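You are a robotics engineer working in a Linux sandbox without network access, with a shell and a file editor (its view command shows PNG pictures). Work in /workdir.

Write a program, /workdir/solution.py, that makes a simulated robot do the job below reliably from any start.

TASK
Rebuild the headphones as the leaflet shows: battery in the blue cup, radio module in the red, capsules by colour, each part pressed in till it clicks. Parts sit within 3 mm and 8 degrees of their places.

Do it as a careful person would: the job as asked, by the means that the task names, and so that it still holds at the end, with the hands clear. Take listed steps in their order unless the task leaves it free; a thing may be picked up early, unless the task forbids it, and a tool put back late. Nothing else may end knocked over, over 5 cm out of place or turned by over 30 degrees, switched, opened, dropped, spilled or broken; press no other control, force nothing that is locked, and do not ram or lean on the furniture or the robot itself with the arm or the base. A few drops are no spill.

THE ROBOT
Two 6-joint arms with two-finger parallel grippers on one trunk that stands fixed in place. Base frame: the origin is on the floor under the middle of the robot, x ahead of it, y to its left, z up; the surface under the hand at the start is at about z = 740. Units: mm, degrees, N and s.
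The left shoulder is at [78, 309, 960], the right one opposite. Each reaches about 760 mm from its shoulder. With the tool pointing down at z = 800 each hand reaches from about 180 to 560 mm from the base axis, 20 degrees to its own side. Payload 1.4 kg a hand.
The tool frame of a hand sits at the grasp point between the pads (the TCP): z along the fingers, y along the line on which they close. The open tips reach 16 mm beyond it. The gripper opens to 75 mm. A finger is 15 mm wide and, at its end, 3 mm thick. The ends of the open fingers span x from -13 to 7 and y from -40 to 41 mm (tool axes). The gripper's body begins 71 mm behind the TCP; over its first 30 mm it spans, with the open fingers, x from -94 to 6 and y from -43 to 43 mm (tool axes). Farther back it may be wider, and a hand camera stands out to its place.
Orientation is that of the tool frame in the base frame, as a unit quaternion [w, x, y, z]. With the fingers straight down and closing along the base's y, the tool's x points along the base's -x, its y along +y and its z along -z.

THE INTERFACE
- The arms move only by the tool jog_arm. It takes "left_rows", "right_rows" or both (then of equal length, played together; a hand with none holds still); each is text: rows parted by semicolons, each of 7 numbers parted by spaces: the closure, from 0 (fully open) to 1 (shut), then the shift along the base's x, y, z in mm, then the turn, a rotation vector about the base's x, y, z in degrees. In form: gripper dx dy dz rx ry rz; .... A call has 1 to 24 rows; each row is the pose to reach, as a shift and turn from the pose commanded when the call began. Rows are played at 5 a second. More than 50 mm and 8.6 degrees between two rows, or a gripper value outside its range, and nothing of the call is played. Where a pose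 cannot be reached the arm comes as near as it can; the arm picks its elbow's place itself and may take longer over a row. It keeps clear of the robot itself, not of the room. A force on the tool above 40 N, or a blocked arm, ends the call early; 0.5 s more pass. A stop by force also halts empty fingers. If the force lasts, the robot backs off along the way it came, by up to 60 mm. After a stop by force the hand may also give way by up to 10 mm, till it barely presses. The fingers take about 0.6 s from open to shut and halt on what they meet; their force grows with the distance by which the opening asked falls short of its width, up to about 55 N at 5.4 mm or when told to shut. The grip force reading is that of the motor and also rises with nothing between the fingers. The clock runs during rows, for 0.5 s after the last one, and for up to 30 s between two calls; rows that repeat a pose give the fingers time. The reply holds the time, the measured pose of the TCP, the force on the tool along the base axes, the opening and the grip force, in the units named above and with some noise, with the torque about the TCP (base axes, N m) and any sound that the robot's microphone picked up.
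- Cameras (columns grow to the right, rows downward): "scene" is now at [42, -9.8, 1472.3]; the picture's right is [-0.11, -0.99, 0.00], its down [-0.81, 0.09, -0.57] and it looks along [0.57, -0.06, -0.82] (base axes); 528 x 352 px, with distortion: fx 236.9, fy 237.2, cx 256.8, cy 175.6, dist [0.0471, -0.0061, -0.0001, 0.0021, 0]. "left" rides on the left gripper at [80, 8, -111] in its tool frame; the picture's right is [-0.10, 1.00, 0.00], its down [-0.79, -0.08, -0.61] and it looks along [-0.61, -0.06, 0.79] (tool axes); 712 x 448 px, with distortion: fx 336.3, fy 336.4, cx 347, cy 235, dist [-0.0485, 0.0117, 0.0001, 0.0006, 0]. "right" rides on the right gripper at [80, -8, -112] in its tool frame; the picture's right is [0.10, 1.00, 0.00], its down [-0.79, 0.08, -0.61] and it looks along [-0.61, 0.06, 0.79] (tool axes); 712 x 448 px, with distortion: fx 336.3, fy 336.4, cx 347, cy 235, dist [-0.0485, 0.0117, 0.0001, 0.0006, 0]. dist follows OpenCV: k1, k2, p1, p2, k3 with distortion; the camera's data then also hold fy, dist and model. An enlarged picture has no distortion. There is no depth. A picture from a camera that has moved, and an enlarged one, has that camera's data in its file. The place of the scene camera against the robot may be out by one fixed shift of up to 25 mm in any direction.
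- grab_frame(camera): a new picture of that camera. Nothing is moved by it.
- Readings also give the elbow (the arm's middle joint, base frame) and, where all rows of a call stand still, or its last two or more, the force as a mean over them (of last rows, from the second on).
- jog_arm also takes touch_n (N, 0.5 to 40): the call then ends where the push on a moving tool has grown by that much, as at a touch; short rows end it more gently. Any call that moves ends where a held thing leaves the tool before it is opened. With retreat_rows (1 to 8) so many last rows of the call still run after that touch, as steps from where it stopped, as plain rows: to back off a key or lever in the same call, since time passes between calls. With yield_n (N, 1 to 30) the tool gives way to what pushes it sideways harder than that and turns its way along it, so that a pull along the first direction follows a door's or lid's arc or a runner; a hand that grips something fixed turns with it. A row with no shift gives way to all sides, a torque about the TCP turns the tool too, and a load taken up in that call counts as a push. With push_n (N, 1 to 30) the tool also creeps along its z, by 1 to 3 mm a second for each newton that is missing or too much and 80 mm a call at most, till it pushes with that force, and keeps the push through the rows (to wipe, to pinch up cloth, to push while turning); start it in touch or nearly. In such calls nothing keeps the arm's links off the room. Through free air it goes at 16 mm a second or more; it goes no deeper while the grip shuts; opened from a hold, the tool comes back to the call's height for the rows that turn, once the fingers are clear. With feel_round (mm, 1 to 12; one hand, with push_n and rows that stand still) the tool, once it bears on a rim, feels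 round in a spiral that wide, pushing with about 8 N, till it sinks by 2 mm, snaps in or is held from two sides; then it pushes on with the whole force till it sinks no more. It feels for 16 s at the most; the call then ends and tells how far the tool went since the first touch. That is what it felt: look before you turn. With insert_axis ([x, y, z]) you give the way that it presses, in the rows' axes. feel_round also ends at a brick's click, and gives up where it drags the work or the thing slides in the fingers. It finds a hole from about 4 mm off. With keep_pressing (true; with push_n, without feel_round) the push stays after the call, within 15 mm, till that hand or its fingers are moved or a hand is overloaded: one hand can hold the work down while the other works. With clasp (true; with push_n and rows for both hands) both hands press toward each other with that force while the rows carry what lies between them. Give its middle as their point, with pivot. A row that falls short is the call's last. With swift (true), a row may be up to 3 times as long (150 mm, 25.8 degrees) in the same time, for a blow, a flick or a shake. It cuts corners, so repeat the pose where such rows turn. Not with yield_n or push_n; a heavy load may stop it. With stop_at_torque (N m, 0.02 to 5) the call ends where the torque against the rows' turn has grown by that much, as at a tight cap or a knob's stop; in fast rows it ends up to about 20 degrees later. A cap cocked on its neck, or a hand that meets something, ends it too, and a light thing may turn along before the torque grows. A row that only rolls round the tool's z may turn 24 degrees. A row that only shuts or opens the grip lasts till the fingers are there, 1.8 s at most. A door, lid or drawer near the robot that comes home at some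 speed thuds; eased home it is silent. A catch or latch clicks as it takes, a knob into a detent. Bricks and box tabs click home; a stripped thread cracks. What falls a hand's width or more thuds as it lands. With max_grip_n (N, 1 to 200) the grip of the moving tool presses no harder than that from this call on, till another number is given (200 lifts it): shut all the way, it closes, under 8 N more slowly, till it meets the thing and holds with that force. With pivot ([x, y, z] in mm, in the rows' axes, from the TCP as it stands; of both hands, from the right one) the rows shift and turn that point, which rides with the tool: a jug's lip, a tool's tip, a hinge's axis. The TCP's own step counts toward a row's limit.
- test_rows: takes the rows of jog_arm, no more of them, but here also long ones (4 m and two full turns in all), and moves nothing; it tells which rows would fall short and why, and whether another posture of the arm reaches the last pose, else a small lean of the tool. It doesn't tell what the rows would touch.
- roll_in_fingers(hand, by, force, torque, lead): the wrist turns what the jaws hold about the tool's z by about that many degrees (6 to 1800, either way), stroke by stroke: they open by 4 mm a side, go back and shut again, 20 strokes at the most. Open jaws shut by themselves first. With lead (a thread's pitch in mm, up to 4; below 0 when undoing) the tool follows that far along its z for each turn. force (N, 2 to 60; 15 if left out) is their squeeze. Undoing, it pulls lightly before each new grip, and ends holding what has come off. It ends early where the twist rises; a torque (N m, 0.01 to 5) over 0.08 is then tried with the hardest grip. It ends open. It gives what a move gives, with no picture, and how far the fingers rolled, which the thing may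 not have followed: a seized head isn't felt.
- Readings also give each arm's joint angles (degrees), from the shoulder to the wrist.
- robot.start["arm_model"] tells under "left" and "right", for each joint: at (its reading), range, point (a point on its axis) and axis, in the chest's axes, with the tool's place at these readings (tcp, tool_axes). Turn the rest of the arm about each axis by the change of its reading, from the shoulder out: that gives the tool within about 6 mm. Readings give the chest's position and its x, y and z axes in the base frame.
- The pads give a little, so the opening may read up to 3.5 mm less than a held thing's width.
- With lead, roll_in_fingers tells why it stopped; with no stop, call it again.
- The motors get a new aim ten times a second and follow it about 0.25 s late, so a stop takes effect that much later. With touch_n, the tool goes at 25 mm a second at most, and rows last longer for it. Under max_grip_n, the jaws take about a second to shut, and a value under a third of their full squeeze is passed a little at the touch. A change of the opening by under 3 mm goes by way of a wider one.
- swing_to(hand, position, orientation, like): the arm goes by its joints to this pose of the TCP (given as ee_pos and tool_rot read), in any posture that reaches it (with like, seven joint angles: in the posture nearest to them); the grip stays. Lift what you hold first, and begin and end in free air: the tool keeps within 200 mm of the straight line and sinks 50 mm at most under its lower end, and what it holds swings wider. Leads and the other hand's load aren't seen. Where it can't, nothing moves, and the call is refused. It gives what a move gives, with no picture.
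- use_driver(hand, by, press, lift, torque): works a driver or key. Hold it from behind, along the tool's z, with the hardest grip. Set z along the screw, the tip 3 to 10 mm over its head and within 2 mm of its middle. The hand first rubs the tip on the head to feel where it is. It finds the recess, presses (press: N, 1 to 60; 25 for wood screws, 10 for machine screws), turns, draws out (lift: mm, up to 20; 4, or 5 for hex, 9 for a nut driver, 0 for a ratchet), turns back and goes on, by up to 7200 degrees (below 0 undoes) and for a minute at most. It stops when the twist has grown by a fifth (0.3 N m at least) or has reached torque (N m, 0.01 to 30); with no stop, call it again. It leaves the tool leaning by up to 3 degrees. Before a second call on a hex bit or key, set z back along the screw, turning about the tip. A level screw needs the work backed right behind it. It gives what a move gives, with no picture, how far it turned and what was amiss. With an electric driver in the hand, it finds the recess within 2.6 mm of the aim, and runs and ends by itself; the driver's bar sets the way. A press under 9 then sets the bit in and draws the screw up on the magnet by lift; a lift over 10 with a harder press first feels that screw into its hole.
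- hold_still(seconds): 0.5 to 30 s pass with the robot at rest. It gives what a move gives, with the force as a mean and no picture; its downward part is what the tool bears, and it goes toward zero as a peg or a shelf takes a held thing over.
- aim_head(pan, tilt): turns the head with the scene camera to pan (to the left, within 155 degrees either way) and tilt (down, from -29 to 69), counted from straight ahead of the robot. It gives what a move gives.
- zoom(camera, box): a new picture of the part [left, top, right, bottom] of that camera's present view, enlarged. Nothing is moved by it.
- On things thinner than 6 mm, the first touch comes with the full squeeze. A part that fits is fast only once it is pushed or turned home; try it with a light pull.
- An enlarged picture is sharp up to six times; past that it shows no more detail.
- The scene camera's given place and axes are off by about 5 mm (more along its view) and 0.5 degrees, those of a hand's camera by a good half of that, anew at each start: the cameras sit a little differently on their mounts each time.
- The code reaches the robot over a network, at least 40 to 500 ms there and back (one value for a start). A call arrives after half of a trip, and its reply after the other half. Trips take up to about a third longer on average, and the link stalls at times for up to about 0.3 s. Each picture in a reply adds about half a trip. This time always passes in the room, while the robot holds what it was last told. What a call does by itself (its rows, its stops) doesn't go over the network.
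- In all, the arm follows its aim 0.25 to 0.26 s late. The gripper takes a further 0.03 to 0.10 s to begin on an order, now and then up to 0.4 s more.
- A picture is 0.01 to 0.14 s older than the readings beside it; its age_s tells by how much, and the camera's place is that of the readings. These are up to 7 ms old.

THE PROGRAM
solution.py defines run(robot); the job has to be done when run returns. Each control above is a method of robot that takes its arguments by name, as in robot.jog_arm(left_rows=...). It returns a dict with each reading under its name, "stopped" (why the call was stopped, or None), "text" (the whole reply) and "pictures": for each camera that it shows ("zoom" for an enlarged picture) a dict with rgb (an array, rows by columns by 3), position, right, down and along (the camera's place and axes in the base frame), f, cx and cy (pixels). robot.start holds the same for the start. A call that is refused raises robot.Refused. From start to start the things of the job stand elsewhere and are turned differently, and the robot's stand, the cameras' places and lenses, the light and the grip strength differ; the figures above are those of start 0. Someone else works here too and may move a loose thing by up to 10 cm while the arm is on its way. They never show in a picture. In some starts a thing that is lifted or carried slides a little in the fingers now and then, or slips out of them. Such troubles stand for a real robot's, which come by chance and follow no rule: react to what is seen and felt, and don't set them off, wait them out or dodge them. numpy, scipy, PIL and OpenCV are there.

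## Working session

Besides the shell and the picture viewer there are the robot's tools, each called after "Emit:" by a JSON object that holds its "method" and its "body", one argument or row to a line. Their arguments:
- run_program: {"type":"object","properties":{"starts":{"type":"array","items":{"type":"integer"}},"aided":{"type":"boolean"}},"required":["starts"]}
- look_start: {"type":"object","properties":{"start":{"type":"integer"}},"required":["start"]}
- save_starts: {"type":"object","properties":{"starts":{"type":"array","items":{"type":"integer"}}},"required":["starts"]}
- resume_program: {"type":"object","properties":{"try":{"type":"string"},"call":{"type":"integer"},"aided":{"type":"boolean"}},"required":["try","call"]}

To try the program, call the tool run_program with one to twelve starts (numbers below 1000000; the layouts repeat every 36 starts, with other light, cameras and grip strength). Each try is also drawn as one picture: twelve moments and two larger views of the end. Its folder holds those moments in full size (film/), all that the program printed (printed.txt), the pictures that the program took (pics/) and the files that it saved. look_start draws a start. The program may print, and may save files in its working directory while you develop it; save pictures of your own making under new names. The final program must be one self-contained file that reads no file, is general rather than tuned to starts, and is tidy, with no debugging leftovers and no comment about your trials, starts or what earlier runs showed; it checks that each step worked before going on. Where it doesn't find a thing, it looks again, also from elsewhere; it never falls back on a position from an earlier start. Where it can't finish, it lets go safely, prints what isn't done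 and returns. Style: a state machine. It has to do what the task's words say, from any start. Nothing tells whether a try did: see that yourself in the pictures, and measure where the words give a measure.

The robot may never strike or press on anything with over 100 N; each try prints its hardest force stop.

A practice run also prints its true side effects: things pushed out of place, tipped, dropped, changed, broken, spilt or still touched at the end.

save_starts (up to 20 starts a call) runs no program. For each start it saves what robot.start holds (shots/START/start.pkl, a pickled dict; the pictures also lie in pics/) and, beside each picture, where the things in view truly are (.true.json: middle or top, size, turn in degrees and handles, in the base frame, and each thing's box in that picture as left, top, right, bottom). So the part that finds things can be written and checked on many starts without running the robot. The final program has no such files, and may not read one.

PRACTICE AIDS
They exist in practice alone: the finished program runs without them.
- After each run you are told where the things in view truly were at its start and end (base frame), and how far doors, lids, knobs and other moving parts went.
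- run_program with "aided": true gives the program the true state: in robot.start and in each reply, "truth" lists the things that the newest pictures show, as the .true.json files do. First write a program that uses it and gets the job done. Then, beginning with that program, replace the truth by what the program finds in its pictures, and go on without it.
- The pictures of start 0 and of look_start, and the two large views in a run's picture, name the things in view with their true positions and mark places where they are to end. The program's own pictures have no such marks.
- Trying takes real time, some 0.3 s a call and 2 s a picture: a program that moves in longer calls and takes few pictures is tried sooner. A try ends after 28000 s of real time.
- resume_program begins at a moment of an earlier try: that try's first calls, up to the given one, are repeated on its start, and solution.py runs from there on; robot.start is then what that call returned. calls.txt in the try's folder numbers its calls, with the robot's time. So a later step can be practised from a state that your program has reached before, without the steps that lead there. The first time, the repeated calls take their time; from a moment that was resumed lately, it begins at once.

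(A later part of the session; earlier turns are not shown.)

```bash
cd /workdir; python3 -c "
import pickle, json, numpy as np
from PIL import Image
W=Image.new('RGB',(528*3,352*4))
for k in range(12):
    s=pickle.load(open(f'shots/{k}/start.pkl','rb'))
    W.paste(Image.fromarray(s['pictures']['scene']['rgb']),((k%3)*528,(k//3)*352))
W.save('a.png')
for k in range(20):
    s=pickle.load(open(f'shots/{k}/start.pkl','rb'))
    T={}
    for c in ['scene','left','right']:
        for t in json.load(open(f'shots/{k}/pics/000_{c}.true.json'))['things']:
            T[(t['name'],tuple(t['centre']))]=t
    print(k,s['left_ee_pos'],s['right_ee_pos'],s['head pan, tilt'],s['chest position'], s['pictures']['scene']['position'], s['pictures']['scene']['rgb'].shape, s['pictures']['left']['rgb'].shape, s['pictures']['left']['f'])
    print('   ','; '.join(f\"{n.split()[-1] if 'caps' not in n else n.split()[0]} {int(c[0])},{int(c[1])},{int(c[2])} {int(t.get('yaw',0))}\" for (n,c),t in T.items() if any(w in n for w in ['headph','radio','baffle','capsule','ear pad','cushion'])))
"
```

```text
0 [280.6, 435.3, 1003.7] [356.8, -232.9, 957.9] [-6.3, 54.9] [0.0, 0.0, 959.8] [  42.    -9.8 1472.3] (352, 528, 3) (448, 712, 3) 336.3
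    frame 492,-20,753 -84; battery 446,140,746 76; module 340,-41,746 5; ring 427,242,748 85; blue 324,166,748 100; pad 588,228,753 -101; ring 302,-152,748 174; red 304,-260,748 -129; pad 564,-249,753 -158; cushion 289,63,753 115
1 [274.2, 25.6, 986.5] [340.6, -200.8, 958.8] [-2.2, 58.0] [-0.1, 0.1, 959.9] [  38.1   -3.3 1467.8] (352, 528, 3) (448, 712, 3) 336.3
    frame 486,-57,753 -83; battery 324,61,746 -165; module 466,-252,746 176; ring 457,151,748 -94; blue 357,126,748 -155; pad 655,166,753 -130; ring 291,-74,748 158; red 329,-337,748 60; pad 589,-258,753 15; cushion 466,-328,753 -167
2 [271.9, 7.6, 959.7] [291.0, -265.5, 958.5] [-4.7, 61.8] [0.1, -0.1, 960.0] [  31.7   -6.4 1462.3] (352, 528, 3) (448, 712, 3) 336.3
    frame 468,-113,753 -90; battery 304,-56,746 81; module 237,-102,746 -166; ring 395,145,748 65; blue 261,124,748 -25; pad 535,82,753 -70; ring 359,-312,748 50; red 250,-242,748 75; pad 490,-298,753 168; cushion 299,32,753 -104
3 [316.4, 105.7, 959.5] [305.9, -545.3, 959.0] [16.7, 66.8] [0.0, 0.1, 960.0] [  20.8   20.  1455.9] (352, 528, 3) (448, 712, 3) 336.3
    frame 575,10,753 6; battery 405,51,746 -127; module 522,-154,746 162; ring 533,185,748 -93; blue 496,313,748 -140; pad 679,260,753 60; ring 487,-246,748 27; red 379,-224,748 13; pad 701,-177,753 85; cushion 402,-111,753 47
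4 [267.6, 52.5, 959.0] [325.0, -223.9, 958.3] [4.7, 63.3] [-0.1, 0.0, 960.0] [  29.4    6.2 1460.3] (352, 528, 3) (448, 712, 3) 336.3
    frame 469,25,753 -83; battery 269,-15,746 -148; module 388,-141,746 -146; ring 356,214,748 -146; blue 228,81,748 -163; pad 524,221,753 67; ring 399,-237,748 11; red 271,-200,748 -12; pad 525,-186,753 -16; cushion 279,-117,753 22
5 [310.1, 126.5, 997.8] [299.4, -148.9, 979.4] [24.9, 64.0] [0.0, -0.1, 960.1] [  21.5   31.3 1459.4] (352, 528, 3) (448, 712, 3) 336.3
    frame 478,28,753 -83; battery 234,188,746 -86; module 285,-23,746 115; ring 403,270,748 -106; blue 293,266,748 142; pad 535,272,753 -93; ring 358,-190,748 118; red 251,-189,748 78; pad 482,-187,753 -5; cushion 274,61,753 178
6 [275.4, 447.7, 958.3] [302.0, -142.7, 959.2] [-3.9, 60.2] [0.1, 0.1, 960.0] [  34.4   -5.4 1464.5] (352, 528, 3) (448, 712, 3) 336.3
    frame 575,-19,753 3; battery 426,-40,746 -92; module 408,21,746 45; ring 481,175,748 38; blue 353,210,748 104; pad 608,192,753 177; ring 496,-198,748 -107; red 389,-170,748 -60; pad 634,-202,753 12; cushion 335,-7,753 -85
7 [271.3, 36.9, 959.1] [323.1, -226.2, 999.3] [12.7, 56.0] [0.1, 0.1, 959.9] [  38.8   19.1 1470.6] (352, 528, 3) (448, 712, 3) 336.3
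    frame 514,-50,753 -84; battery 331,-4,746 -142; module 375,-165,746 80; ring 459,182,748 180; blue 368,90,748 0; pad 576,235,753 -11; ring 478,-237,748 -99; red 372,-252,748 -126; pad 625,-270,753 -94; cushion 339,-103,753 179
8 [308.0, 133.7, 982.4] [302.5, -143.1, 1011.7] [-2.3, 55.3] [0.1, -0.2, 960.1] [  42.    -3.5 1471.8] (352, 528, 3) (448, 712, 3) 336.3
    frame 583,-11,753 -89; battery 451,191,746 51; module 422,-136,746 -24; ring 551,262,748 -136; blue 441,280,748 89; pad 679,167,753 85; ring 521,-206,748 -71; red 424,-216,748 -1; pad 718,-209,753 -89; cushion 411,-41,753 -13
9 [323.5, 85.5, 958.7] [351.3, -178.4, 958.7] [8.7, 60.8] [0.0, -0.1, 960.2] [  32.8   12.  1463.8] (352, 528, 3) (448, 712, 3) 336.3
    frame 574,-11,753 8; battery 401,43,746 82; module 382,-176,746 -92; ring 503,210,748 -84; blue 373,214,748 45; pad 630,204,753 -172; ring 459,-201,748 -95; red 349,-236,748 91; pad 630,-194,753 95; cushion 384,123,753 50
10 [297.1, 404.2, 957.3] [348.2, -256.0, 984.7] [-15.1, 66.2] [-0.2, 0.3, 959.9] [  22.3  -18.4 1456.7] (352, 528, 3) (448, 712, 3) 336.3
    frame 556,-98,753 -88; battery 387,43,746 -165; module 397,-275,746 31; ring 508,103,748 -88; blue 401,104,748 76; pad 617,92,753 -92; ring 393,-126,748 95; red 502,-338,748 87; pad 598,-285,753 -176; cushion 355,-18,753 -176
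11 [270.9, 39.2, 959.2] [355.0, -276.6, 958.0] [-8.9, 58.4] [0.1, 0.1, 959.8] [  36.4  -12.9 1467.1] (352, 528, 3) (448, 712, 3) 336.3
    frame 564,-96,753 -92; battery 363,34,746 -9; module 356,-221,746 -160; ring 480,169,748 -76; blue 359,176,748 0; pad 620,115,753 -94; ring 510,-279,748 -96; red 365,-310,748 -168; pad 638,-291,753 -8; cushion 398,-72,753 4
12 [268.8, 51.3, 960.1] [310.4, -242.3, 1017.6] [-7.7, 60.7] [0.0, -0.0, 960.1] [  33.2  -10.7 1463.9] (352, 528, 3) (448, 712, 3) 336.3
    frame 491,-49,753 92; battery 295,42,746 105; module 359,-177,746 -103; ring 313,230,748 2; blue 326,122,748 167; pad 504,207,753 -164; ring 419,-296,748 65; red 297,-256,748 132; pad 583,-274,753 -138; cushion 335,-83,753 -96
13 [317.2, 101.6, 958.7] [324.0, -225.3, 958.4] [-6.2, 57.1] [-0.0, -0.0, 959.9] [  38.9   -9.3 1469. ] (352, 528, 3) (448, 712, 3) 336.3
    frame 620,-2,753 -89; battery 474,103,746 -174; module 384,-174,746 18; ring 483,252,748 130; blue 394,68,748 127; pad 680,210,753 -107; ring 509,-203,748 -72; red 398,-238,748 -113; pad 664,-188,753 108; cushion 456,5,753 86
14 [271.2, 33.3, 959.4] [267.1, -290.0, 958.7] [-3.2, 63.2] [-0.0, -0.1, 960.0] [  29.5   -4.2 1460.4] (352, 528, 3) (448, 712, 3) 336.3
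    frame 472,-97,753 -81; battery 273,86,746 -132; module 247,-100,746 46; ring 399,102,748 81; blue 303,187,748 -115; pad 530,115,753 -86; ring 357,-363,748 -96; red 306,-262,748 -86; pad 494,-328,753 -79; cushion 311,-118,753 -101
15 [272.1, 30.8, 959.3] [288.7, -268.2, 1000.8] [-15.5, 60.3] [0.2, 0.1, 960.1] [  31.4  -21.6 1464.3] (352, 528, 3) (448, 712, 3) 336.3
    frame 503,-70,753 -87; battery 339,40,746 -14; module 486,-231,746 -13; ring 402,226,748 -92; blue 379,110,748 -54; pad 539,169,753 145; ring 394,-249,748 -107; red 281,-227,748 167; pad 596,-306,753 -27; cushion 339,-24,753 10
16 [300.9, 145.6, 959.5] [311.8, -126.8, 962.0] [14.0, 61.2] [-0.2, -0.1, 959.9] [  30.6   19.1 1463.1] (352, 528, 3) (448, 712, 3) 336.3
    frame 560,85,753 164; battery 354,130,746 15; module 379,-34,746 28; ring 494,293,748 70; blue 361,289,748 39; pad 625,316,753 -2; ring 481,-126,748 -36; red 312,-88,748 30; pad 620,-127,753 -57; cushion 349,69,753 173
17 [309.2, 129.9, 959.3] [284.2, -175.2, 1019.5] [0.5, 61.0] [-0.0, 0.0, 960.1] [3.3400e+01 8.0000e-01 1.4634e+03] (352, 528, 3) (448, 712, 3) 336.3
    frame 482,40,753 1; battery 332,208,746 167; module 270,-19,746 74; ring 435,280,748 -11; blue 306,276,748 -146; pad 595,246,753 127; ring 407,-224,748 -13; red 287,-215,748 121; pad 583,-205,753 -95; cushion 339,82,753 -100
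18 [293.0, 414.3, 955.0] [295.9, -262.0, 958.4] [-0.5, 54.2] [0.0, 0.1, 959.8] [ 4.3600e+01 -7.0000e-01  1.4735e+03] (352, 528, 3) (448, 712, 3) 336.3
    frame 649,-42,753 -83; battery 490,-162,746 97; module 414,-170,746 160; ring 499,221,748 61; blue 394,43,748 -142; pad 672,153,753 -1; ring 542,-277,748 -52; red 426,-243,748 -167; pad 700,-264,753 -96; cushion 460,-71,753 111
19 [293.7, 417.4, 1008.5] [316.1, -236.1, 958.1] [-3.7, 55.3] [-0.2, -0.0, 959.9] [  42.    -5.7 1471.8] (352, 528, 3) (448, 712, 3) 336.3
    frame 581,-77,753 -71; battery 392,-61,746 26; module 423,-159,746 73; ring 487,131,748 -86; blue 399,142,748 -173; pad 660,201,753 -92; ring 552,-274,748 -86; red 452,-257,748 -88; pad 774,-259,753 -93; cushion 387,-284,753 78
```

View /workdir/a.png

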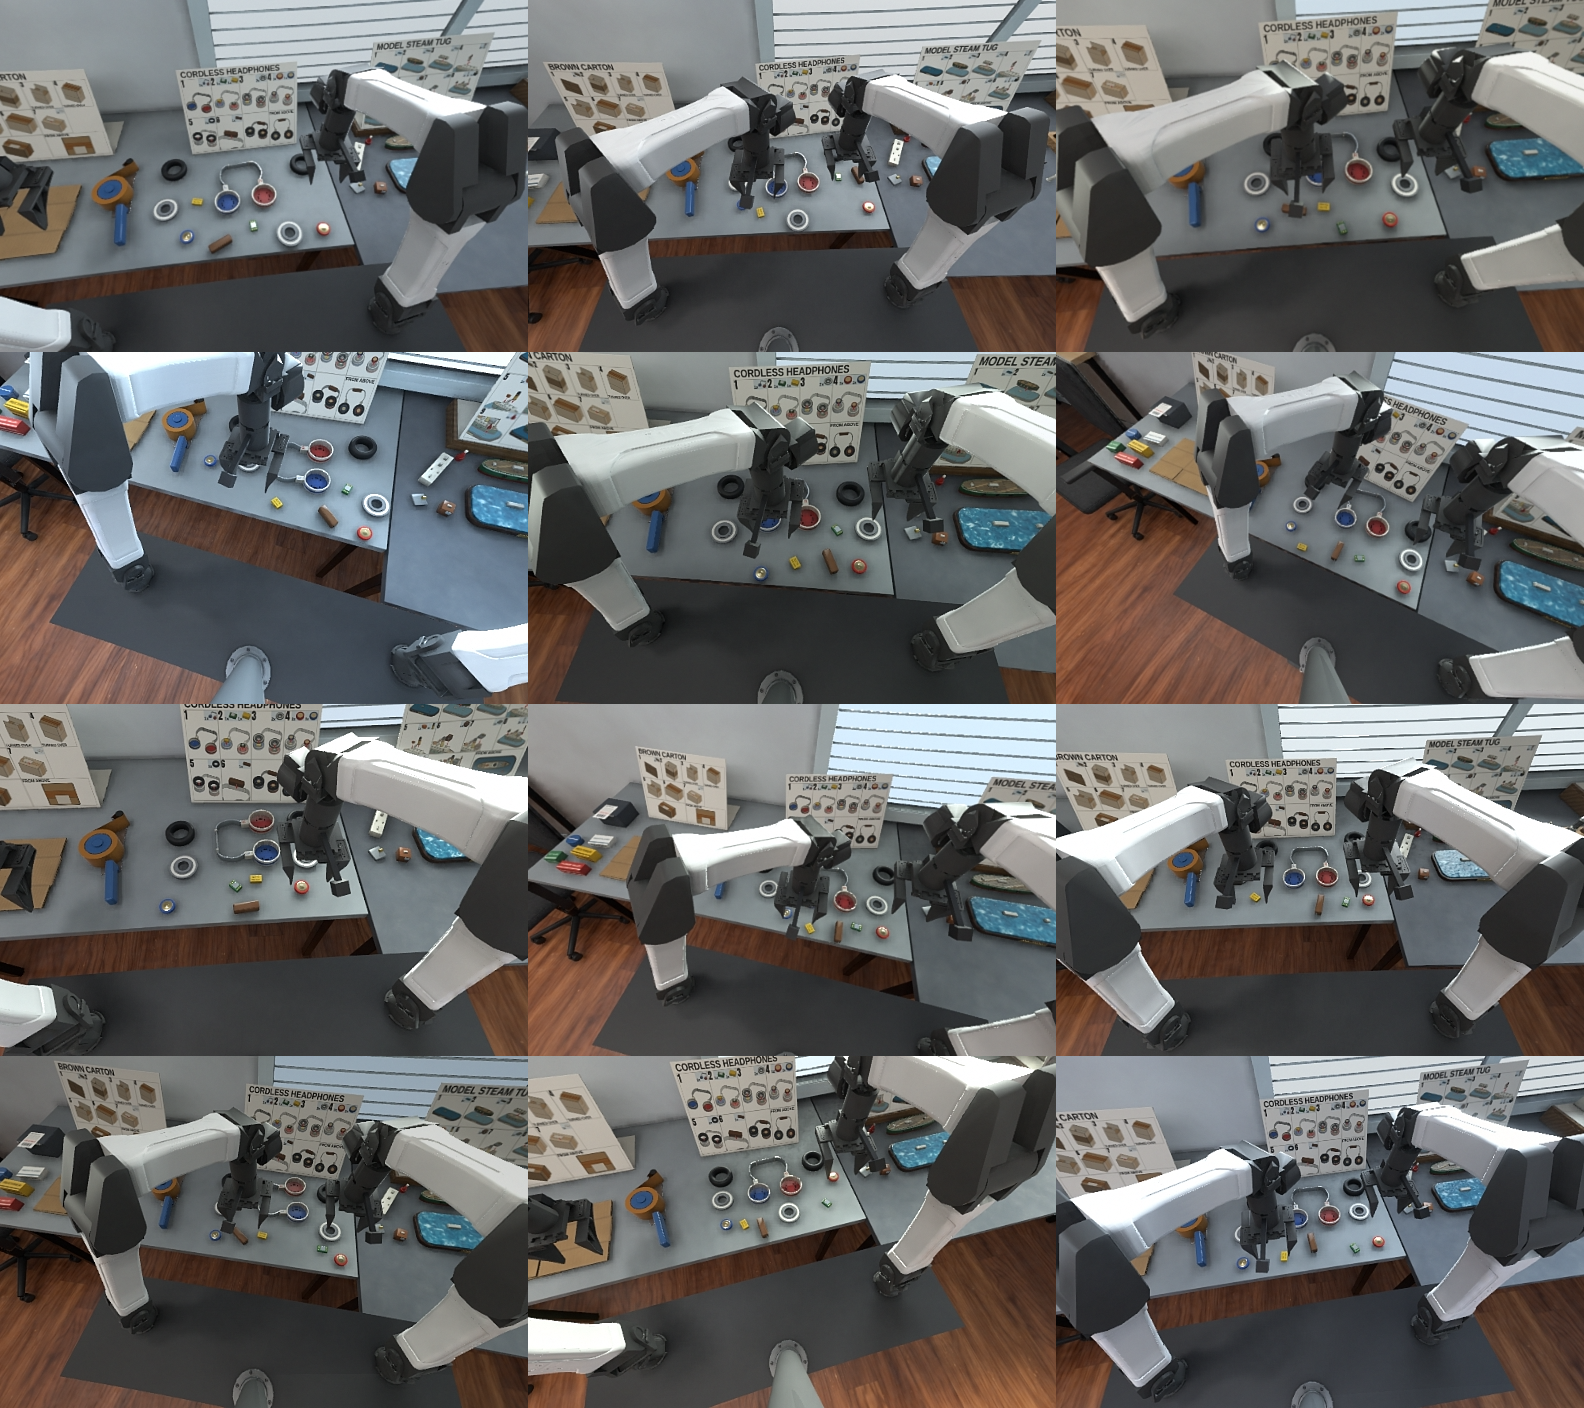

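```bash
cd /workdir; mkdir -p dev; cat > solution.py <<'EOF'
import pickle, time, os, sys, numpy as np
from scipy.spatial.transform import Rotation as Ro
LOG=[]
def call(robot,name,**k):
    t=time.time(); r=getattr(robot,name)(**k); dt=time.time()-t
    LOG.append((name,k,r))
    print(len(LOG),name,'%.1fs'%dt,r.get('clock'),list(r['pictures']),r['stopped'],r.get('right_ee_pos'),r.get('right_tool_rot'),r.get('right_wrist_force'),r.get('right_joint angles'))
    return r
def rows(d,rv=(0,0,0),g=0,n=None,hold=0):
    d=np.array(d,float); rv=np.array(rv,float)
    n=n or int(max(1,np.ceil(np.linalg.norm(d)/30),np.ceil(np.linalg.norm(rv)/8)))
    return ';'.join(' '.join('%.3f'%x for x in [g,*(d*min(1,(i+1)/n)),*(rv*min(1,(i+1)/n))]) for i in range(n+hold))
def run(robot):
    print(os.getcwd(),sys.version, os.cpu_count())
    r=call(robot,'jog_arm',right_rows=rows([60,150,-100]))
    print(r['text']); print(r.keys())
    r=call(robot,'hold_still',seconds=0.5)
    print(r['text'])
    r=call(robot,'zoom',camera='right',box=[0,0,712,448])
    r=call(robot,'zoom',camera='right',box=[238,150,474,298])
    for d in ([1,0,0],[1,0,0],[1,0,0],[2,0,0],[-1,0,0],[-1,0,0],[-2,0,0],[-4,0,0],[0,0,2],[0,0,2],[0,0,4]):
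        r=call(robot,'jog_arm',right_rows=rows(d))
    r=call(robot,'test_rows',right_rows='0 300 0 0 0 0 0')
    print(r['text'])
    r=call(robot,'swing_to',hand='right',position=[400,-100,860],orientation=[0,0,1,0])
    print(r['text'])
    r=call(robot,'grab_frame',camera='right')
    print(r['text'])
    pickle.dump(LOG,open('log.pkl','wb'))
EOF
```

```text
(no output)
```

Emit:
{"method": "run_program", "body": {
  "starts": [0]
}}

```text
start 0: the program ran to its end; ended at 14 s after 18 calls; force stops 0; side effects: none; picture: runs/004_start0/film.png
truly, at the start (base frame, mm): bare headphone frame middle [492.0, -20.0, 753.0], turned -84.0 degrees; headphone battery middle [446.0, 140.0, 746.0], turned 76.0 degrees; radio module middle [340.0, -41.0, 746.0], turned 5.0 degrees; baffle ring middle [427.0, 242.0, 748.0], turned 85.0 degrees; blue speaker capsule middle [324.0, 166.0, 748.0], turned 100.0 degrees; ear pad middle [588.0, 228.0, 753.0], turned -101.0 degrees; baffle ring middle [302.0, -152.0, 748.0], turned 174.0 degrees; red speaker capsule middle [304.0, -260.0, 748.0], turned -129.0 degrees; ear pad middle [564.0, -249.0, 753.0], turned -158.0 degrees; headband cushion middle [289.0, 63.0, 753.0], turned 115.0 degrees; wheelhouse roof middle [445.0, -422.0, 751.0], turned -70.0 degrees; blue tape gun middle [464.0, 399.0, 769.0], turned 10.0 degrees; brown carton right bottom flap middle [360.0, 610.0, 744.0], turned to -0.0 degrees (shut 90.0, open 0.0); brown carton back bottom flap middle [356.0, 640.0, 751.0], turned to 0.0 degrees (shut 90.0, open 0.0); wheelhouse middle [430.0, -495.0, 755.0], turned -105.0 degrees; brown carton right wall middle [440.0, 610.0, 744.0], turned to 2.0 degrees (shut 90.0, open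 0.0)
truly, at the end (base frame, mm): bare headphone frame middle [492.0, -20.0, 753.0], turned -84.0 degrees; headphone battery middle [446.0, 140.0, 746.0], turned 76.0 degrees; radio module middle [340.0, -41.0, 746.0], turned 5.0 degrees; baffle ring middle [427.0, 242.0, 748.0], turned 85.0 degrees; blue speaker capsule middle [324.0, 166.0, 748.0], turned 100.0 degrees; ear pad middle [588.0, 228.0, 753.0], turned -101.0 degrees; baffle ring middle [302.0, -152.0, 748.0], turned 174.0 degrees; red speaker capsule middle [304.0, -260.0, 748.0], turned -129.0 degrees; ear pad middle [564.0, -249.0, 753.0], turned -158.0 degrees; headband cushion middle [289.0, 63.0, 753.0], turned 115.0 degrees; blue tape gun middle [464.0, 399.0, 769.0], turned 10.0 degrees; brown carton right bottom flap middle [360.0, 610.0, 744.0], turned to -0.0 degrees (shut 90.0, open 0.0); brown carton back bottom flap middle [356.0, 640.0, 751.0], turned to 0.0 degrees (shut 90.0, open 0.0); brown carton right wall middle [440.0, 610.0, 744.0], turned to 2.0 degrees (shut 90.0, open 0.0); brown carton back wall middle [440.0, 640.0, 751.0], turned to 178.0 degrees (shut 90.0, open 0.0); headphone leaflet middle [766.0, -40.0, 873.0], turned -88.0 degrees
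truly, parts that move: brown carton right bottom flap turns from 90 (shut) to 0 (open) degrees: -0 at the start, -0 to -0 on the way, -0 at the end; brown carton back bottom flap turns from 90 (shut) to 0 (open) degrees: 0 at the start, 0 to 0 on the way, 0 at the end; brown carton right wall turns from 90 (shut) to 0 (open) degrees: 2 at the start, 2 to 2 on the way, 2 at the end; brown carton back wall turns from 90 (shut) to 0 (open) degrees: 178 at the start, 178 to 178 on the way, 178 at the end
.3 [] None [417.9, -83.2, 859.4] [0.0, 0.0, 1.0, 0.006] [-9.3, -4.1, -1.0] [28.2, 45.2, 0.0, 69.2, 65.2, 89.4, 28.1]
7 jog_arm 1.1s 6.1 [] None [418.1, -82.7, 859.7] [0.002, -0.001, 1.0, 0.006] [-2.9, -0.8, 0.0] [28.2, 45.1, 0.0, 69.2, 65.2, 89.4, 28.1]
8 jog_arm 0.6s 6.9 [] None [420.3, -82.8, 859.2] [0.001, 0.0, 1.0, 0.006] [-5.5, -2.8, -0.2] [28.1, 45.7, 0.0, 68.3, 65.6, 89.4, 28.1]
9 jog_arm 0.6s 7.8 [] None [420.6, -82.0, 859.8] [0.002, 0.0, 1.0, 0.007] [-0.6, -0.8, -0.2] [28.1, 45.7, 0.0, 68.1, 65.7, 89.4, 28.1]
10 jog_arm 0.6s 8.6 [] None [420.3, -81.7, 859.7] [0.002, 0.0, 1.0, 0.006] [0.6, 0.8, 0.6] [28.2, 45.7, 0.0, 68.2, 65.6, 89.4, 28.1]
11 jog_arm 0.7s 9.6 [] None [415.9, -83.2, 855.6] [-0.005, -0.001, 1.0, 0.003] [-1.7, -1.4, -0.2] [28.3, 45.7, 0.0, 69.2, 65.4, 89.4, 28.2]
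12 jog_arm 0.7s 10.4 [] None [412.4, -82.5, 855.3] [-0.005, -0.001, 1.0, 0.004] [8.7, 3.7, -0.3] [28.5, 44.9, 0.0, 70.7, 64.6, 89.4, 28.4]
13 jog_arm 1.3s 11.2 [] None [411.7, -83.1, 855.3] [-0.006, -0.001, 1.0, 0.003] [0.5, 0.4, -1.2] [28.5, 44.9, 0.0, 70.7, 64.9, 89.4, 28.4]
14 jog_arm 0.7s 12.2 [] None [412.3, -82.6, 858.2] [-0.004, -0.001, 1.0, 0.003] [5.4, 3.1, -1.1] [28.5, 44.8, 0.0, 70.3, 65.2, 89.4, 28.4]
15 jog_arm 0.6s 13.1 [] None [411.9, -83.6, 860.9] [-0.006, -0.001, 1.0, 0.003] [-5.4, -2.1, -2.9] [28.5, 44.7, 0.0, 69.9, 66.0, 89.4, 28.4]
16 test_rows 0.2s None [] None None None None None
right hand would fall short: row 1 (row 1: joint 4 at its end (1 is at the shoulder); short by 232.0 mm and 0.0 degrees; no clear posture reaches the last pose from here)
17 swing_to 0.8s 14.1 [] None [399.3, -98.0, 857.9] [-0.003, 0.001, 1.0, -0.001] [4.2, 2.5, 0.4] [27.7, 40.2, 0.0, 78.1, 62.0, 89.9, 27.8]
clock: 14.1
left_ee_pos: [280.6, 435.4, 1003.7]
left_tool_rot: [-0.001, 0.0, 1.0, 0.008]
left_wrist_force: [-0.3, -0.1, -0.5]
left_ft_torque: [0.02, -0.02, -0.05]
left_opening: 74.9
left_grip_force: 0.0
left_joint angles: [-26.7, 5.3, 0.0, 93.6, 80.7, 90.8, -26.7]
left_elbow: [101.8, 320.3, 1224.8]
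right_ee_pos: [399.3, -98.0, 857.9]
right_tool_rot: [-0.003, 0.001, 1.0, -0.001]
right_wrist_force: [4.2, 2.5, 0.4]
right_ft_torque: [0.0, 0.06, 0.02]
right_opening: 75.0
right_grip_force: 0.1
right_joint angles: [27.7, 40.2, 0.0, 78.1, 62.0, 89.9, 27.8]
right_elbow: [228.1, -211.2, 1162.6]
chest position: [0.0, 0.0, 959.8]
chest axes: [[1.0, 0.0, 0.0], [0.0, 1.0, 0.0], [0.0, 0.0, 1.0]]
head pan, tilt: [-6.3, 54.9]
18 grab_frame 1.3s None ['right'] None None None None None
taken
```

```bash
cd /workdir; cat runs/002*/printed.txt; cat runs/002*/calls.txt | head -5; ls runs/002*/pics | head -30
```

```text
cat: 'runs/002*/printed.txt': No such file or directory
cat: 'runs/002*/calls.txt': No such file or directory
ls: cannot access 'runs/002*/pics': No such file or directory
```

```bash
cd /workdir; ls runs; head -c 3500 runs/004*/printed.txt; cat runs/004*/calls.txt | head -5; ls runs/004*/pics | head -30; python3 -c "
import pickle
s=pickle.load(open('shots/0/start.pkl','rb'))
print(s['pictures']['left'].keys()); print(s['pictures']['scene'].keys())"; which gcc g++ cc; pip list 2>/dev/null
```

```text
001_start0
004_start0
/workdir/runs/004_start0 3.13.15 (main, Aug  5 2026, 12:25:43) [GCC 15.3.0] 2
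1 jog_arm 1.6s 2.1 [] None [414.3, -84.0, 858.0] [0.001, -0.001, 1.0, 0.006] [-7.7, -6.7, -0.7] [28.3, 44.3, 0.0, 71.0, 64.3, 89.4, 28.2]
clock: 2.1
left_ee_pos: [280.5, 435.5, 1003.7]
left_tool_rot: [-0.001, -0.001, 1.0, 0.008]
left_wrist_force: [-0.3, -0.4, -0.7]
left_ft_torque: [0.02, 0.0, 0.01]
left_opening: 74.9
left_grip_force: 0.0
left_joint angles: [-26.7, 5.3, 0.0, 93.6, 80.7, 90.8, -26.7]
left_elbow: [101.8, 320.3, 1224.8]
right_ee_pos: [414.3, -84.0, 858.0]
right_tool_rot: [0.001, -0.001, 1.0, 0.006]
right_wrist_force: [-7.7, -6.7, -0.7]
right_ft_torque: [0.09, -0.05, 0.1]
right_opening: 75.0
right_grip_force: 0.0
right_joint angles: [28.3, 44.3, 0.0, 71.0, 64.3, 89.4, 28.2]
right_elbow: [244.1, -204.8, 1148.6]
right joints allow a turn about the tool's z of: [90.0, -150.0]
chest position: [0.0, 0.0, 959.8]
chest axes: [[1.0, 0.0, 0.0], [0.0, 1.0, 0.0], [0.0, 0.0, 1.0]]
head pan, tilt: [-6.3, 54.9]
dict_keys(['stopped', 'text', 'clock', 'left_ee_pos', 'left_tool_rot', 'left_wrist_force', 'left_ft_torque', 'left_opening', 'left_grip_force', 'left_joint angles', 'left_elbow', 'right_ee_pos', 'right_tool_rot', 'right_wrist_force', 'right_ft_torque', 'right_opening', 'right_grip_force', 'right_joint angles', 'right_elbow', "right joints allow a turn about the tool's z of", 'chest position', 'chest axes', 'head pan, tilt', 'pictures'])
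2 hold_still 0.8s 3.2 [] None [415.0, -83.7, 858.6] [0.002, -0.001, 1.0, 0.006] [-2.3, -1.9, -0.3] [28.3, 44.4, 0.0, 70.8, 64.4, 89.4, 28.2]
clock: 3.2
left_ee_pos: [280.6, 435.4, 1003.7]
left_tool_rot: [-0.001, 0.0, 1.0, 0.008]
left_wrist_force: [-0.2, 1.1, 0.2]
left_mean force: [0.28, -0.47, 0.01]
left_ft_torque: [0.0, 0.02, -0.04]
left_opening: 74.9
left_grip_force: 0.0
left_joint angles: [-26.7, 5.3, 0.0, 93.6, 80.7, 90.8, -26.7]
left_elbow: [101.8, 320.3, 1224.8]
right_ee_pos: [415.0, -83.7, 858.6]
right_tool_rot: [0.002, -0.001, 1.0, 0.006]
right_wrist_force: [-2.3, -1.9, -0.3]
right_mean force: [-2.5, -1.71, -0.36]
right_ft_torque: [0.01, -0.03, 0.03]
right_opening: 75.0
right_grip_force: 0.0
right_joint angles: [28.3, 44.4, 0.0, 70.8, 64.4, 89.4, 28.2]
right_elbow: [244.1, -204.8, 1148.6]
chest position: [0.0, 0.0, 959.8]
chest axes: [[1.0, 0.0, 0.0], [0.0, 1.0, 0.0], [0.0, 0.0, 1.0]]
head pan, tilt: [-6.3, 54.9]
3 zoom 1.3s None ['zoom'] None None None None None
4 zoom 1.0s None ['zoom'] None None None None None
5 jog_arm 0.7s 4.4 [] None [416.3, -83.5, 858.9] [0.001, -0.001, 1.0, 0.006] [-2.2, -1.4, -0.1] [28.2, 44.7, 0.0, 70.2, 64.7, 89.4, 28.1]
6 jog_arm 0.6s 5.3 [] None [417.9, -83.2, 859.4] [0.0, 0.0, 1.0, 0.006] [-9.3, -4.1, -1.0] [28.2, 45.2, 0.0, 69.2, 65.2, 89.4, 28.1]
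7 jog_arm 1.1s 6.1 [] None [418.1, -82.7, 859.7] [0.002, -0.001, 1.0, 0.006] [-2.9, -0.8, 0.0] [28.2, 45.1, 0.0, 69.2, 65.2, 89.4, 28.1]
8 jog_arm 0.6s 6.9 [] None [420.3, -82.8, 859.2] [0.001, 0.0, 1.0, 0.006] [-5.5, -2.8, -0.2] [28.1, 45.7, 0.0, 68.3, 65.6, 89.4, 28.1]
9 jog_arm 0.6s 7.8 [] None [420.6, -82.0, 859.8] [0.002, 0.0, 1.0, 0.007] [-0.6, -0.8, -0.2] [28.1, 45.7, 0.0, 68.1, 65.7, 89.4, 28.1]
10 jog_arm 0.6s 8.6 [] None [420.3, -81.7, 859.7] [0.002, 0.0, 1.0, 0.006] [0.6, 0.8, 0.6] [28.2, 45.7, 0.0, 68.2, 65.6, 89.4, 28.1]
11 jog_arm 0.7s 9.6 [] None [415.9, -83.2, 855.6] [-0.005, -0.001, 1.0, 0.003] [-1.7, -1.4, -0.2] [28.3, 45.7, 0.0, 69.2, 65.4, 89.4, 28.2]
12 jog_arm 0.7s 10.4 [] None [412.4, -82.5, 855.3] [-0.005, -0.001, 1.1 2.1 s jog_arm
2 3.2 s hold_still
3 3.3 s zoom
4 3.5 s zoom
5 4.4 s jog_arm
000_left.json
000_left.png
000_right.json
000_right.png
000_scene.json
000_scene.png
003_zoom.json
003_zoom.png
004_zoom.json
004_zoom.png
020_right.json
020_right.png
dict_keys(['position', 'right', 'down', 'along', 'f', 'cx', 'cy', 'fy', 'dist', 'model', 'age_s', 'rgb'])
dict_keys(['position', 'right', 'down', 'along', 'f', 'cx', 'cy', 'fy', 'dist', 'model', 'age_s', 'rgb'])which: no gcc in (/usr/local/sbin:/usr/local/bin:/usr/sbin:/usr/bin:/sbin:/bin)
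which: no g++ in (/usr/local/sbin:/usr/local/bin:/usr/sbin:/usr/bin:/sbin:/bin)
which: no cc in (/usr/local/sbin:/usr/local/bin:/usr/sbin:/usr/bin:/sbin:/bin)
```

```bash
cd /workdir; cat > dev/lib.py <<'EOF'
import pickle, time, os, sys, numpy as np
from scipy.spatial.transform import Rotation as Ro
np.set_printoptions(precision=2,suppress=True,linewidth=180)
def quatR(q): return Ro.from_quat([q[1],q[2],q[3],q[0]]).as_matrix()
def Rquat(R):
    q=Ro.from_matrix(R).as_quat(); return [float(q[3]),float(q[0]),float(q[1]),float(q[2])]
def rv(v): return Ro.from_rotvec(np.radians(v)).as_matrix()
def vr(R): return np.degrees(Ro.from_matrix(R).as_rotvec())
DOWN=np.diag([-1.,1,-1])
def toolR(yaw,pitch=0): return rv([0,0,yaw])@rv([0,-pitch,0])@DOWN
class Bot:
    def __init__(s,robot):
        s.r=robot; s.log=[]; s.last=robot.start; s.g={'left':0,'right':0}; s.v=True
    def call(s,name,**k):
        r=getattr(s.r,name)(**k); s.log.append((name,k,r,s.last if 'clock' not in r else None))
        if 'clock' in r: s.last=r
        return r
    def pose(s,h): return np.array(s.last[h+'_ee_pos']),quatR(s.last[h+'_tool_rot'])
    def show(s,h,tag=''):
        r=s.last; p,R=s.pose(h)
        extra=[l for l in r['text'].split('\n') if not l.startswith(('left','right','clock','chest','head'))]
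        print(len(s.log),tag,r['clock'],p,vr(R@DOWN.T),'F',r[h+'_wrist_force'],'T',r[h+'_ft_torque'],'o',r[h+'_opening'],r[h+'_grip_force'],r[h+'_joint angles'],r['stopped'] or '',extra or '')
    def rows(s,h,rows,**k):
        t=';'.join(' '.join('%.3f'%x for x in r) for r in rows); s.g[h]=rows[-1][0]
        r=s.call('jog_arm',**{h+'_rows':t},**k)
        if s.v: s.show(h,str(np.array(rows[-1])))
        return r
    def rel(s,h,d=(0,0,0),w=(0,0,0),g=None,n=None,hold=0,step=30,**k):
        d=np.array(d,float); w=np.array(w,float); g=s.g[h] if g is None else g
        n=n or int(max(1,np.ceil(np.linalg.norm(d)/step),np.ceil(np.linalg.norm(w)/8)))
        return s.rows(h,[[g,*(d*min(1,(i+1)/n)),*(w*min(1,(i+1)/n))] for i in range(n+hold)],**k)
    def goto(s,h,p,R,**k):
        p0,R0=s.pose(h); return s.rel(h,np.array(p)-p0,vr(R@R0.T),**k)
    def pic(s,cam,box=None):
        r=s.call('zoom',camera=cam,box=[float(b) for b in box]) if box is not None else s.call('grab_frame',camera=cam)
        print(len(s.log),'pic',cam,box)
        return list(r['pictures'].values())[0]
    def save(s): pickle.dump(s.log,open('log.pkl','wb'))
EOF
cat > solution.py <<'EOF'
import sys; sys.path.insert(0,'/workdir/dev')
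from lib import *
def run(robot):
    b=Bot(robot); h='right'
    b.call('swing_to',hand=h,position=[450,-80,800],orientation=Rquat(toolR(0))); b.show(h)
    for i in range(6): b.call('hold_still',seconds=1); b.show(h)
    b.pic(h); b.pic(h,[178,60,534,284]); b.pic(h,[260,120,430,230])
    for d in ([10,0,0],[-10,0,0],[0,10,0],[0,-10,0],[0,0,10],[0,0,-10]):
        b.rel(h,d)
        for i in range(2): b.call('hold_still',seconds=1); b.show(h)
    for d in ([10,0,0],[-10,0,0],[0,10,0],[0,-10,0],[0,0,10],[0,0,-10]):
        b.rel(h,d,n=5,hold=5)
    for d in [[0,0.5,0]]*8+[[0,-0.5,0]]*8+[[0.5,0,0]]*8+[[-0.5,0,0]]*8+[[0,0,0]]*3:
        b.rel(h,d)
    b.save()
EOF
```

```text
(no output)
```

Emit:
{"method": "run_program", "body": {
  "starts": [0],
  "aided": true
}}

```text
start 0: the program ran to its end; ended at 82 s after 69 calls; force stops 0; side effects: none; picture: runs/005_start0/film.png
truly, at the start (base frame, mm): bare headphone frame middle [492.0, -20.0, 753.0], turned -84.0 degrees; headphone battery middle [446.0, 140.0, 746.0], turned 76.0 degrees; radio module middle [340.0, -41.0, 746.0], turned 5.0 degrees; baffle ring middle [427.0, 242.0, 748.0], turned 85.0 degrees; blue speaker capsule middle [324.0, 166.0, 748.0], turned 100.0 degrees; ear pad middle [588.0, 228.0, 753.0], turned -101.0 degrees; baffle ring middle [302.0, -152.0, 748.0], turned 174.0 degrees; red speaker capsule middle [304.0, -260.0, 748.0], turned -129.0 degrees; ear pad middle [564.0, -249.0, 753.0], turned -158.0 degrees; headband cushion middle [289.0, 63.0, 753.0], turned 115.0 degrees; wheelhouse roof middle [445.0, -422.0, 751.0], turned -70.0 degrees; blue tape gun middle [464.0, 399.0, 769.0], turned 10.0 degrees; brown carton right bottom flap middle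 [360.0, 610.0, 744.0], turned to -0.0 degrees (shut 90.0, open 0.0); brown carton back bottom flap middle [356.0, 640.0, 751.0], turned to 0.0 degrees (shut 90.0, open 0.0); wheelhouse middle [430.0, -495.0, 755.0], turned -105.0 degrees; brown carton right wall middle [440.0, 610.0, 744.0], turned to 2.0 degrees (shut 90.0, open 0.0)
truly, at the end (base frame, mm): bare headphone frame middle [492.0, -20.0, 753.0], turned -84.0 degrees; headphone battery middle [446.0, 140.0, 746.0], turned 76.0 degrees; radio module middle [340.0, -41.0, 746.0], turned 5.0 degrees; baffle ring middle [427.0, 242.0, 748.0], turned 85.0 degrees; blue speaker capsule middle [324.0, 166.0, 748.0], turned 100.0 degrees; ear pad middle [588.0, 228.0, 753.0], turned -101.0 degrees; baffle ring middle [302.0, -152.0, 748.0], turned 174.0 degrees; red speaker capsule middle [304.0, -260.0, 748.0], turned -129.0 degrees; ear pad middle [564.0, -249.0, 753.0], turned -158.0 degrees; headband cushion middle [289.0, 63.0, 753.0], turned 115.0 degrees; headphone leaflet middle [766.0, -40.0, 873.0], turned -88.0 degrees; blue tape gun middle [464.0, 399.0, 769.0], turned 10.0 degrees; brown carton right bottom flap middle [360.0, 610.0, 744.0], turned to -0.0 degrees (shut 90.0, open 0.0); brown carton back bottom flap middle [356.0, 640.0, 751.0], turned to 0.0 degrees (shut 90.0, open 0.0); brown carton right wall middle [440.0, 610.0, 744.0], turned to 2.0 degrees (shut 90.0, open 0.0); brown carton back wall middle [440.0, 640.0, 751.0], turned to 178.0 degrees (shut 90.0, open 0.0)
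truly, parts that move: brown carton right bottom flap turns from 90 (shut) to 0 (open) degrees: -0 at the start, -0 to -0 on the way, -0 at the end; brown carton back bottom flap turns from 90 (shut) to 0 (open) degrees: 0 at the start, 0 to 0 on the way, 0 at the end; brown carton right wall turns from 90 (shut) to 0 (open) degrees: 2 at the start, 2 to 2 on the way, 2 at the end; brown carton back wall turns from 90 (shut) to 0 (open) degrees: 178 at the start, 178 to 178 on the way, 178 at the end
26.9, 57.4, 0.0, 60.2, 62.0, 89.8, 26.9]  
56 [0.  0.5 0.  0.  0.  0.  0. ] 71.0 [452.  -78.2 801.3] [ 0.46 -0.34  0.  ] F [-1.7, -0.3, 0.5] T [0.06, 0.01, 0.0] o 75.0 0.1 [26.9, 57.4, 0.0, 60.2, 62.0, 89.8, 26.9]  
57 [0.  0.5 0.  0.  0.  0.  0. ] 71.9 [453.  -78.3 801. ] [ 0.46 -0.34  0.  ] F [-3.0, -1.1, -0.1] T [0.02, -0.01, 0.0] o 75.0 0.0 [26.8, 57.7, 0.0, 59.8, 62.1, 89.8, 26.8]  
58 [0.  0.5 0.  0.  0.  0.  0. ] 72.7 [453.1 -78.2 801.1] [ 0.46 -0.34  0.  ] F [-3.9, -1.6, -0.2] T [0.02, -0.02, -0.06] o 75.0 0.0 [26.8, 57.6, 0.0, 59.8, 62.1, 89.8, 26.8]  
59 [ 0.  -0.5  0.   0.   0.   0.   0. ] 73.5 [453.5 -78.3 802.1] [ 0.34 -0.46  0.  ] F [-2.9, -1.0, 0.1] T [0.03, 0.01, -0.04] o 75.0 0.1 [26.8, 57.6, 0.0, 59.5, 62.3, 89.8, 26.8]  
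60 [ 0.  -0.5  0.   0.   0.   0.   0. ] 74.4 [453.6 -78.1 802.2] [ 0.34 -0.46  0.  ] F [-1.3, 0.2, 0.1] T [0.0, 0.04, -0.02] o 75.0 0.0 [26.8, 57.6, 0.0, 59.5, 62.3, 89.8, 26.8]  
61 [ 0.  -0.5  0.   0.   0.   0.   0. ] 75.2 [452.  -78.8 800.4] [ 0.23 -0.11  0.  ] F [1.6, 0.7, 0.6] T [-0.02, 0.03, -0.05] o 75.0 0.1 [26.8, 57.6, 0.0, 60.0, 62.1, 89.8, 26.8]  
62 [ 0.  -0.5  0.   0.   0.   0.   0. ] 76.0 [451.9 -78.9 800.3] [ 0.23 -0.11  0.  ] F [1.6, 0.7, -0.4] T [0.02, 0.01, -0.02] o 75.0 0.0 [26.8, 57.7, 0.0, 60.0, 62.2, 89.8, 26.8]  
63 [ 0.  -0.5  0.   0.   0.   0.   0. ] 77.0 [451.7 -78.5 800.3] [ 0.23 -0.11  0.  ] F [1.8, 1.3, -0.2] T [0.01, 0.02, -0.01] o 75.0 0.0 [26.9, 57.7, 0.0, 60.0, 62.2, 89.8, 26.9]  
64 [ 0.  -0.5  0.   0.   0.   0.   0. ] 77.8 [450.4 -79.7 799. ] [0.11 0.11 0.  ] F [2.4, 1.2, 1.0] T [0.01, 0.03, -0.02] o 75.0 0.1 [26.8, 57.6, 0.0, 60.4, 62.0, 89.8, 26.8]  
65 [ 0.  -0.5  0.   0.   0.   0.   0. ] 78.7 [449.2 -79.9 797.4] [0.11 0.34 0.  ] F [3.8, 1.8, 0.2] T [0.02, 0.0, -0.05] o 75.0 0.1 [26.9, 57.6, 0.0, 60.9, 61.8, 89.8, 26.9]  
66 [ 0.  -0.5  0.   0.   0.   0.   0. ] 79.5 [448.8 -80.  797.2] [0.   0.46 0.  ] F [-1.3, -0.6, -0.8] T [0.03, -0.01, -0.03] o 75.0 0.1 [26.9, 57.6, 0.0, 60.9, 61.8, 89.8, 26.9]  
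67 [0. 0. 0. 0. 0. 0. 0.] 80.4 [449.  -80.  797.3] [0.   0.46 0.  ] F [0.0, 0.8, -0.8] T [0.03, -0.04, -0.04] o 75.0 0.0 [26.9, 57.6, 0.0, 60.9, 61.8, 89.8, 26.9]  
68 [0. 0. 0. 0. 0. 0. 0.] 81.2 [449.  -80.  797.4] [0.   0.34 0.  ] F [0.9, 0.2, 0.0] T [0.01, 0.03, -0.03] o 75.0 0.1 [26.9, 57.6, 0.0, 60.9, 61.8, 89.8, 26.9]  
69 [0. 0. 0. 0. 0. 0. 0.] 82.0 [449.1 -79.9 797.4] [0.   0.34 0.  ] F [1.4, 0.4, -0.8] T [-0.04, 0.01, -0.01] o 75.0 0.1 [26.9, 57.6, 0.0, 60.9, 61.8, 89.8, 26.8]
```

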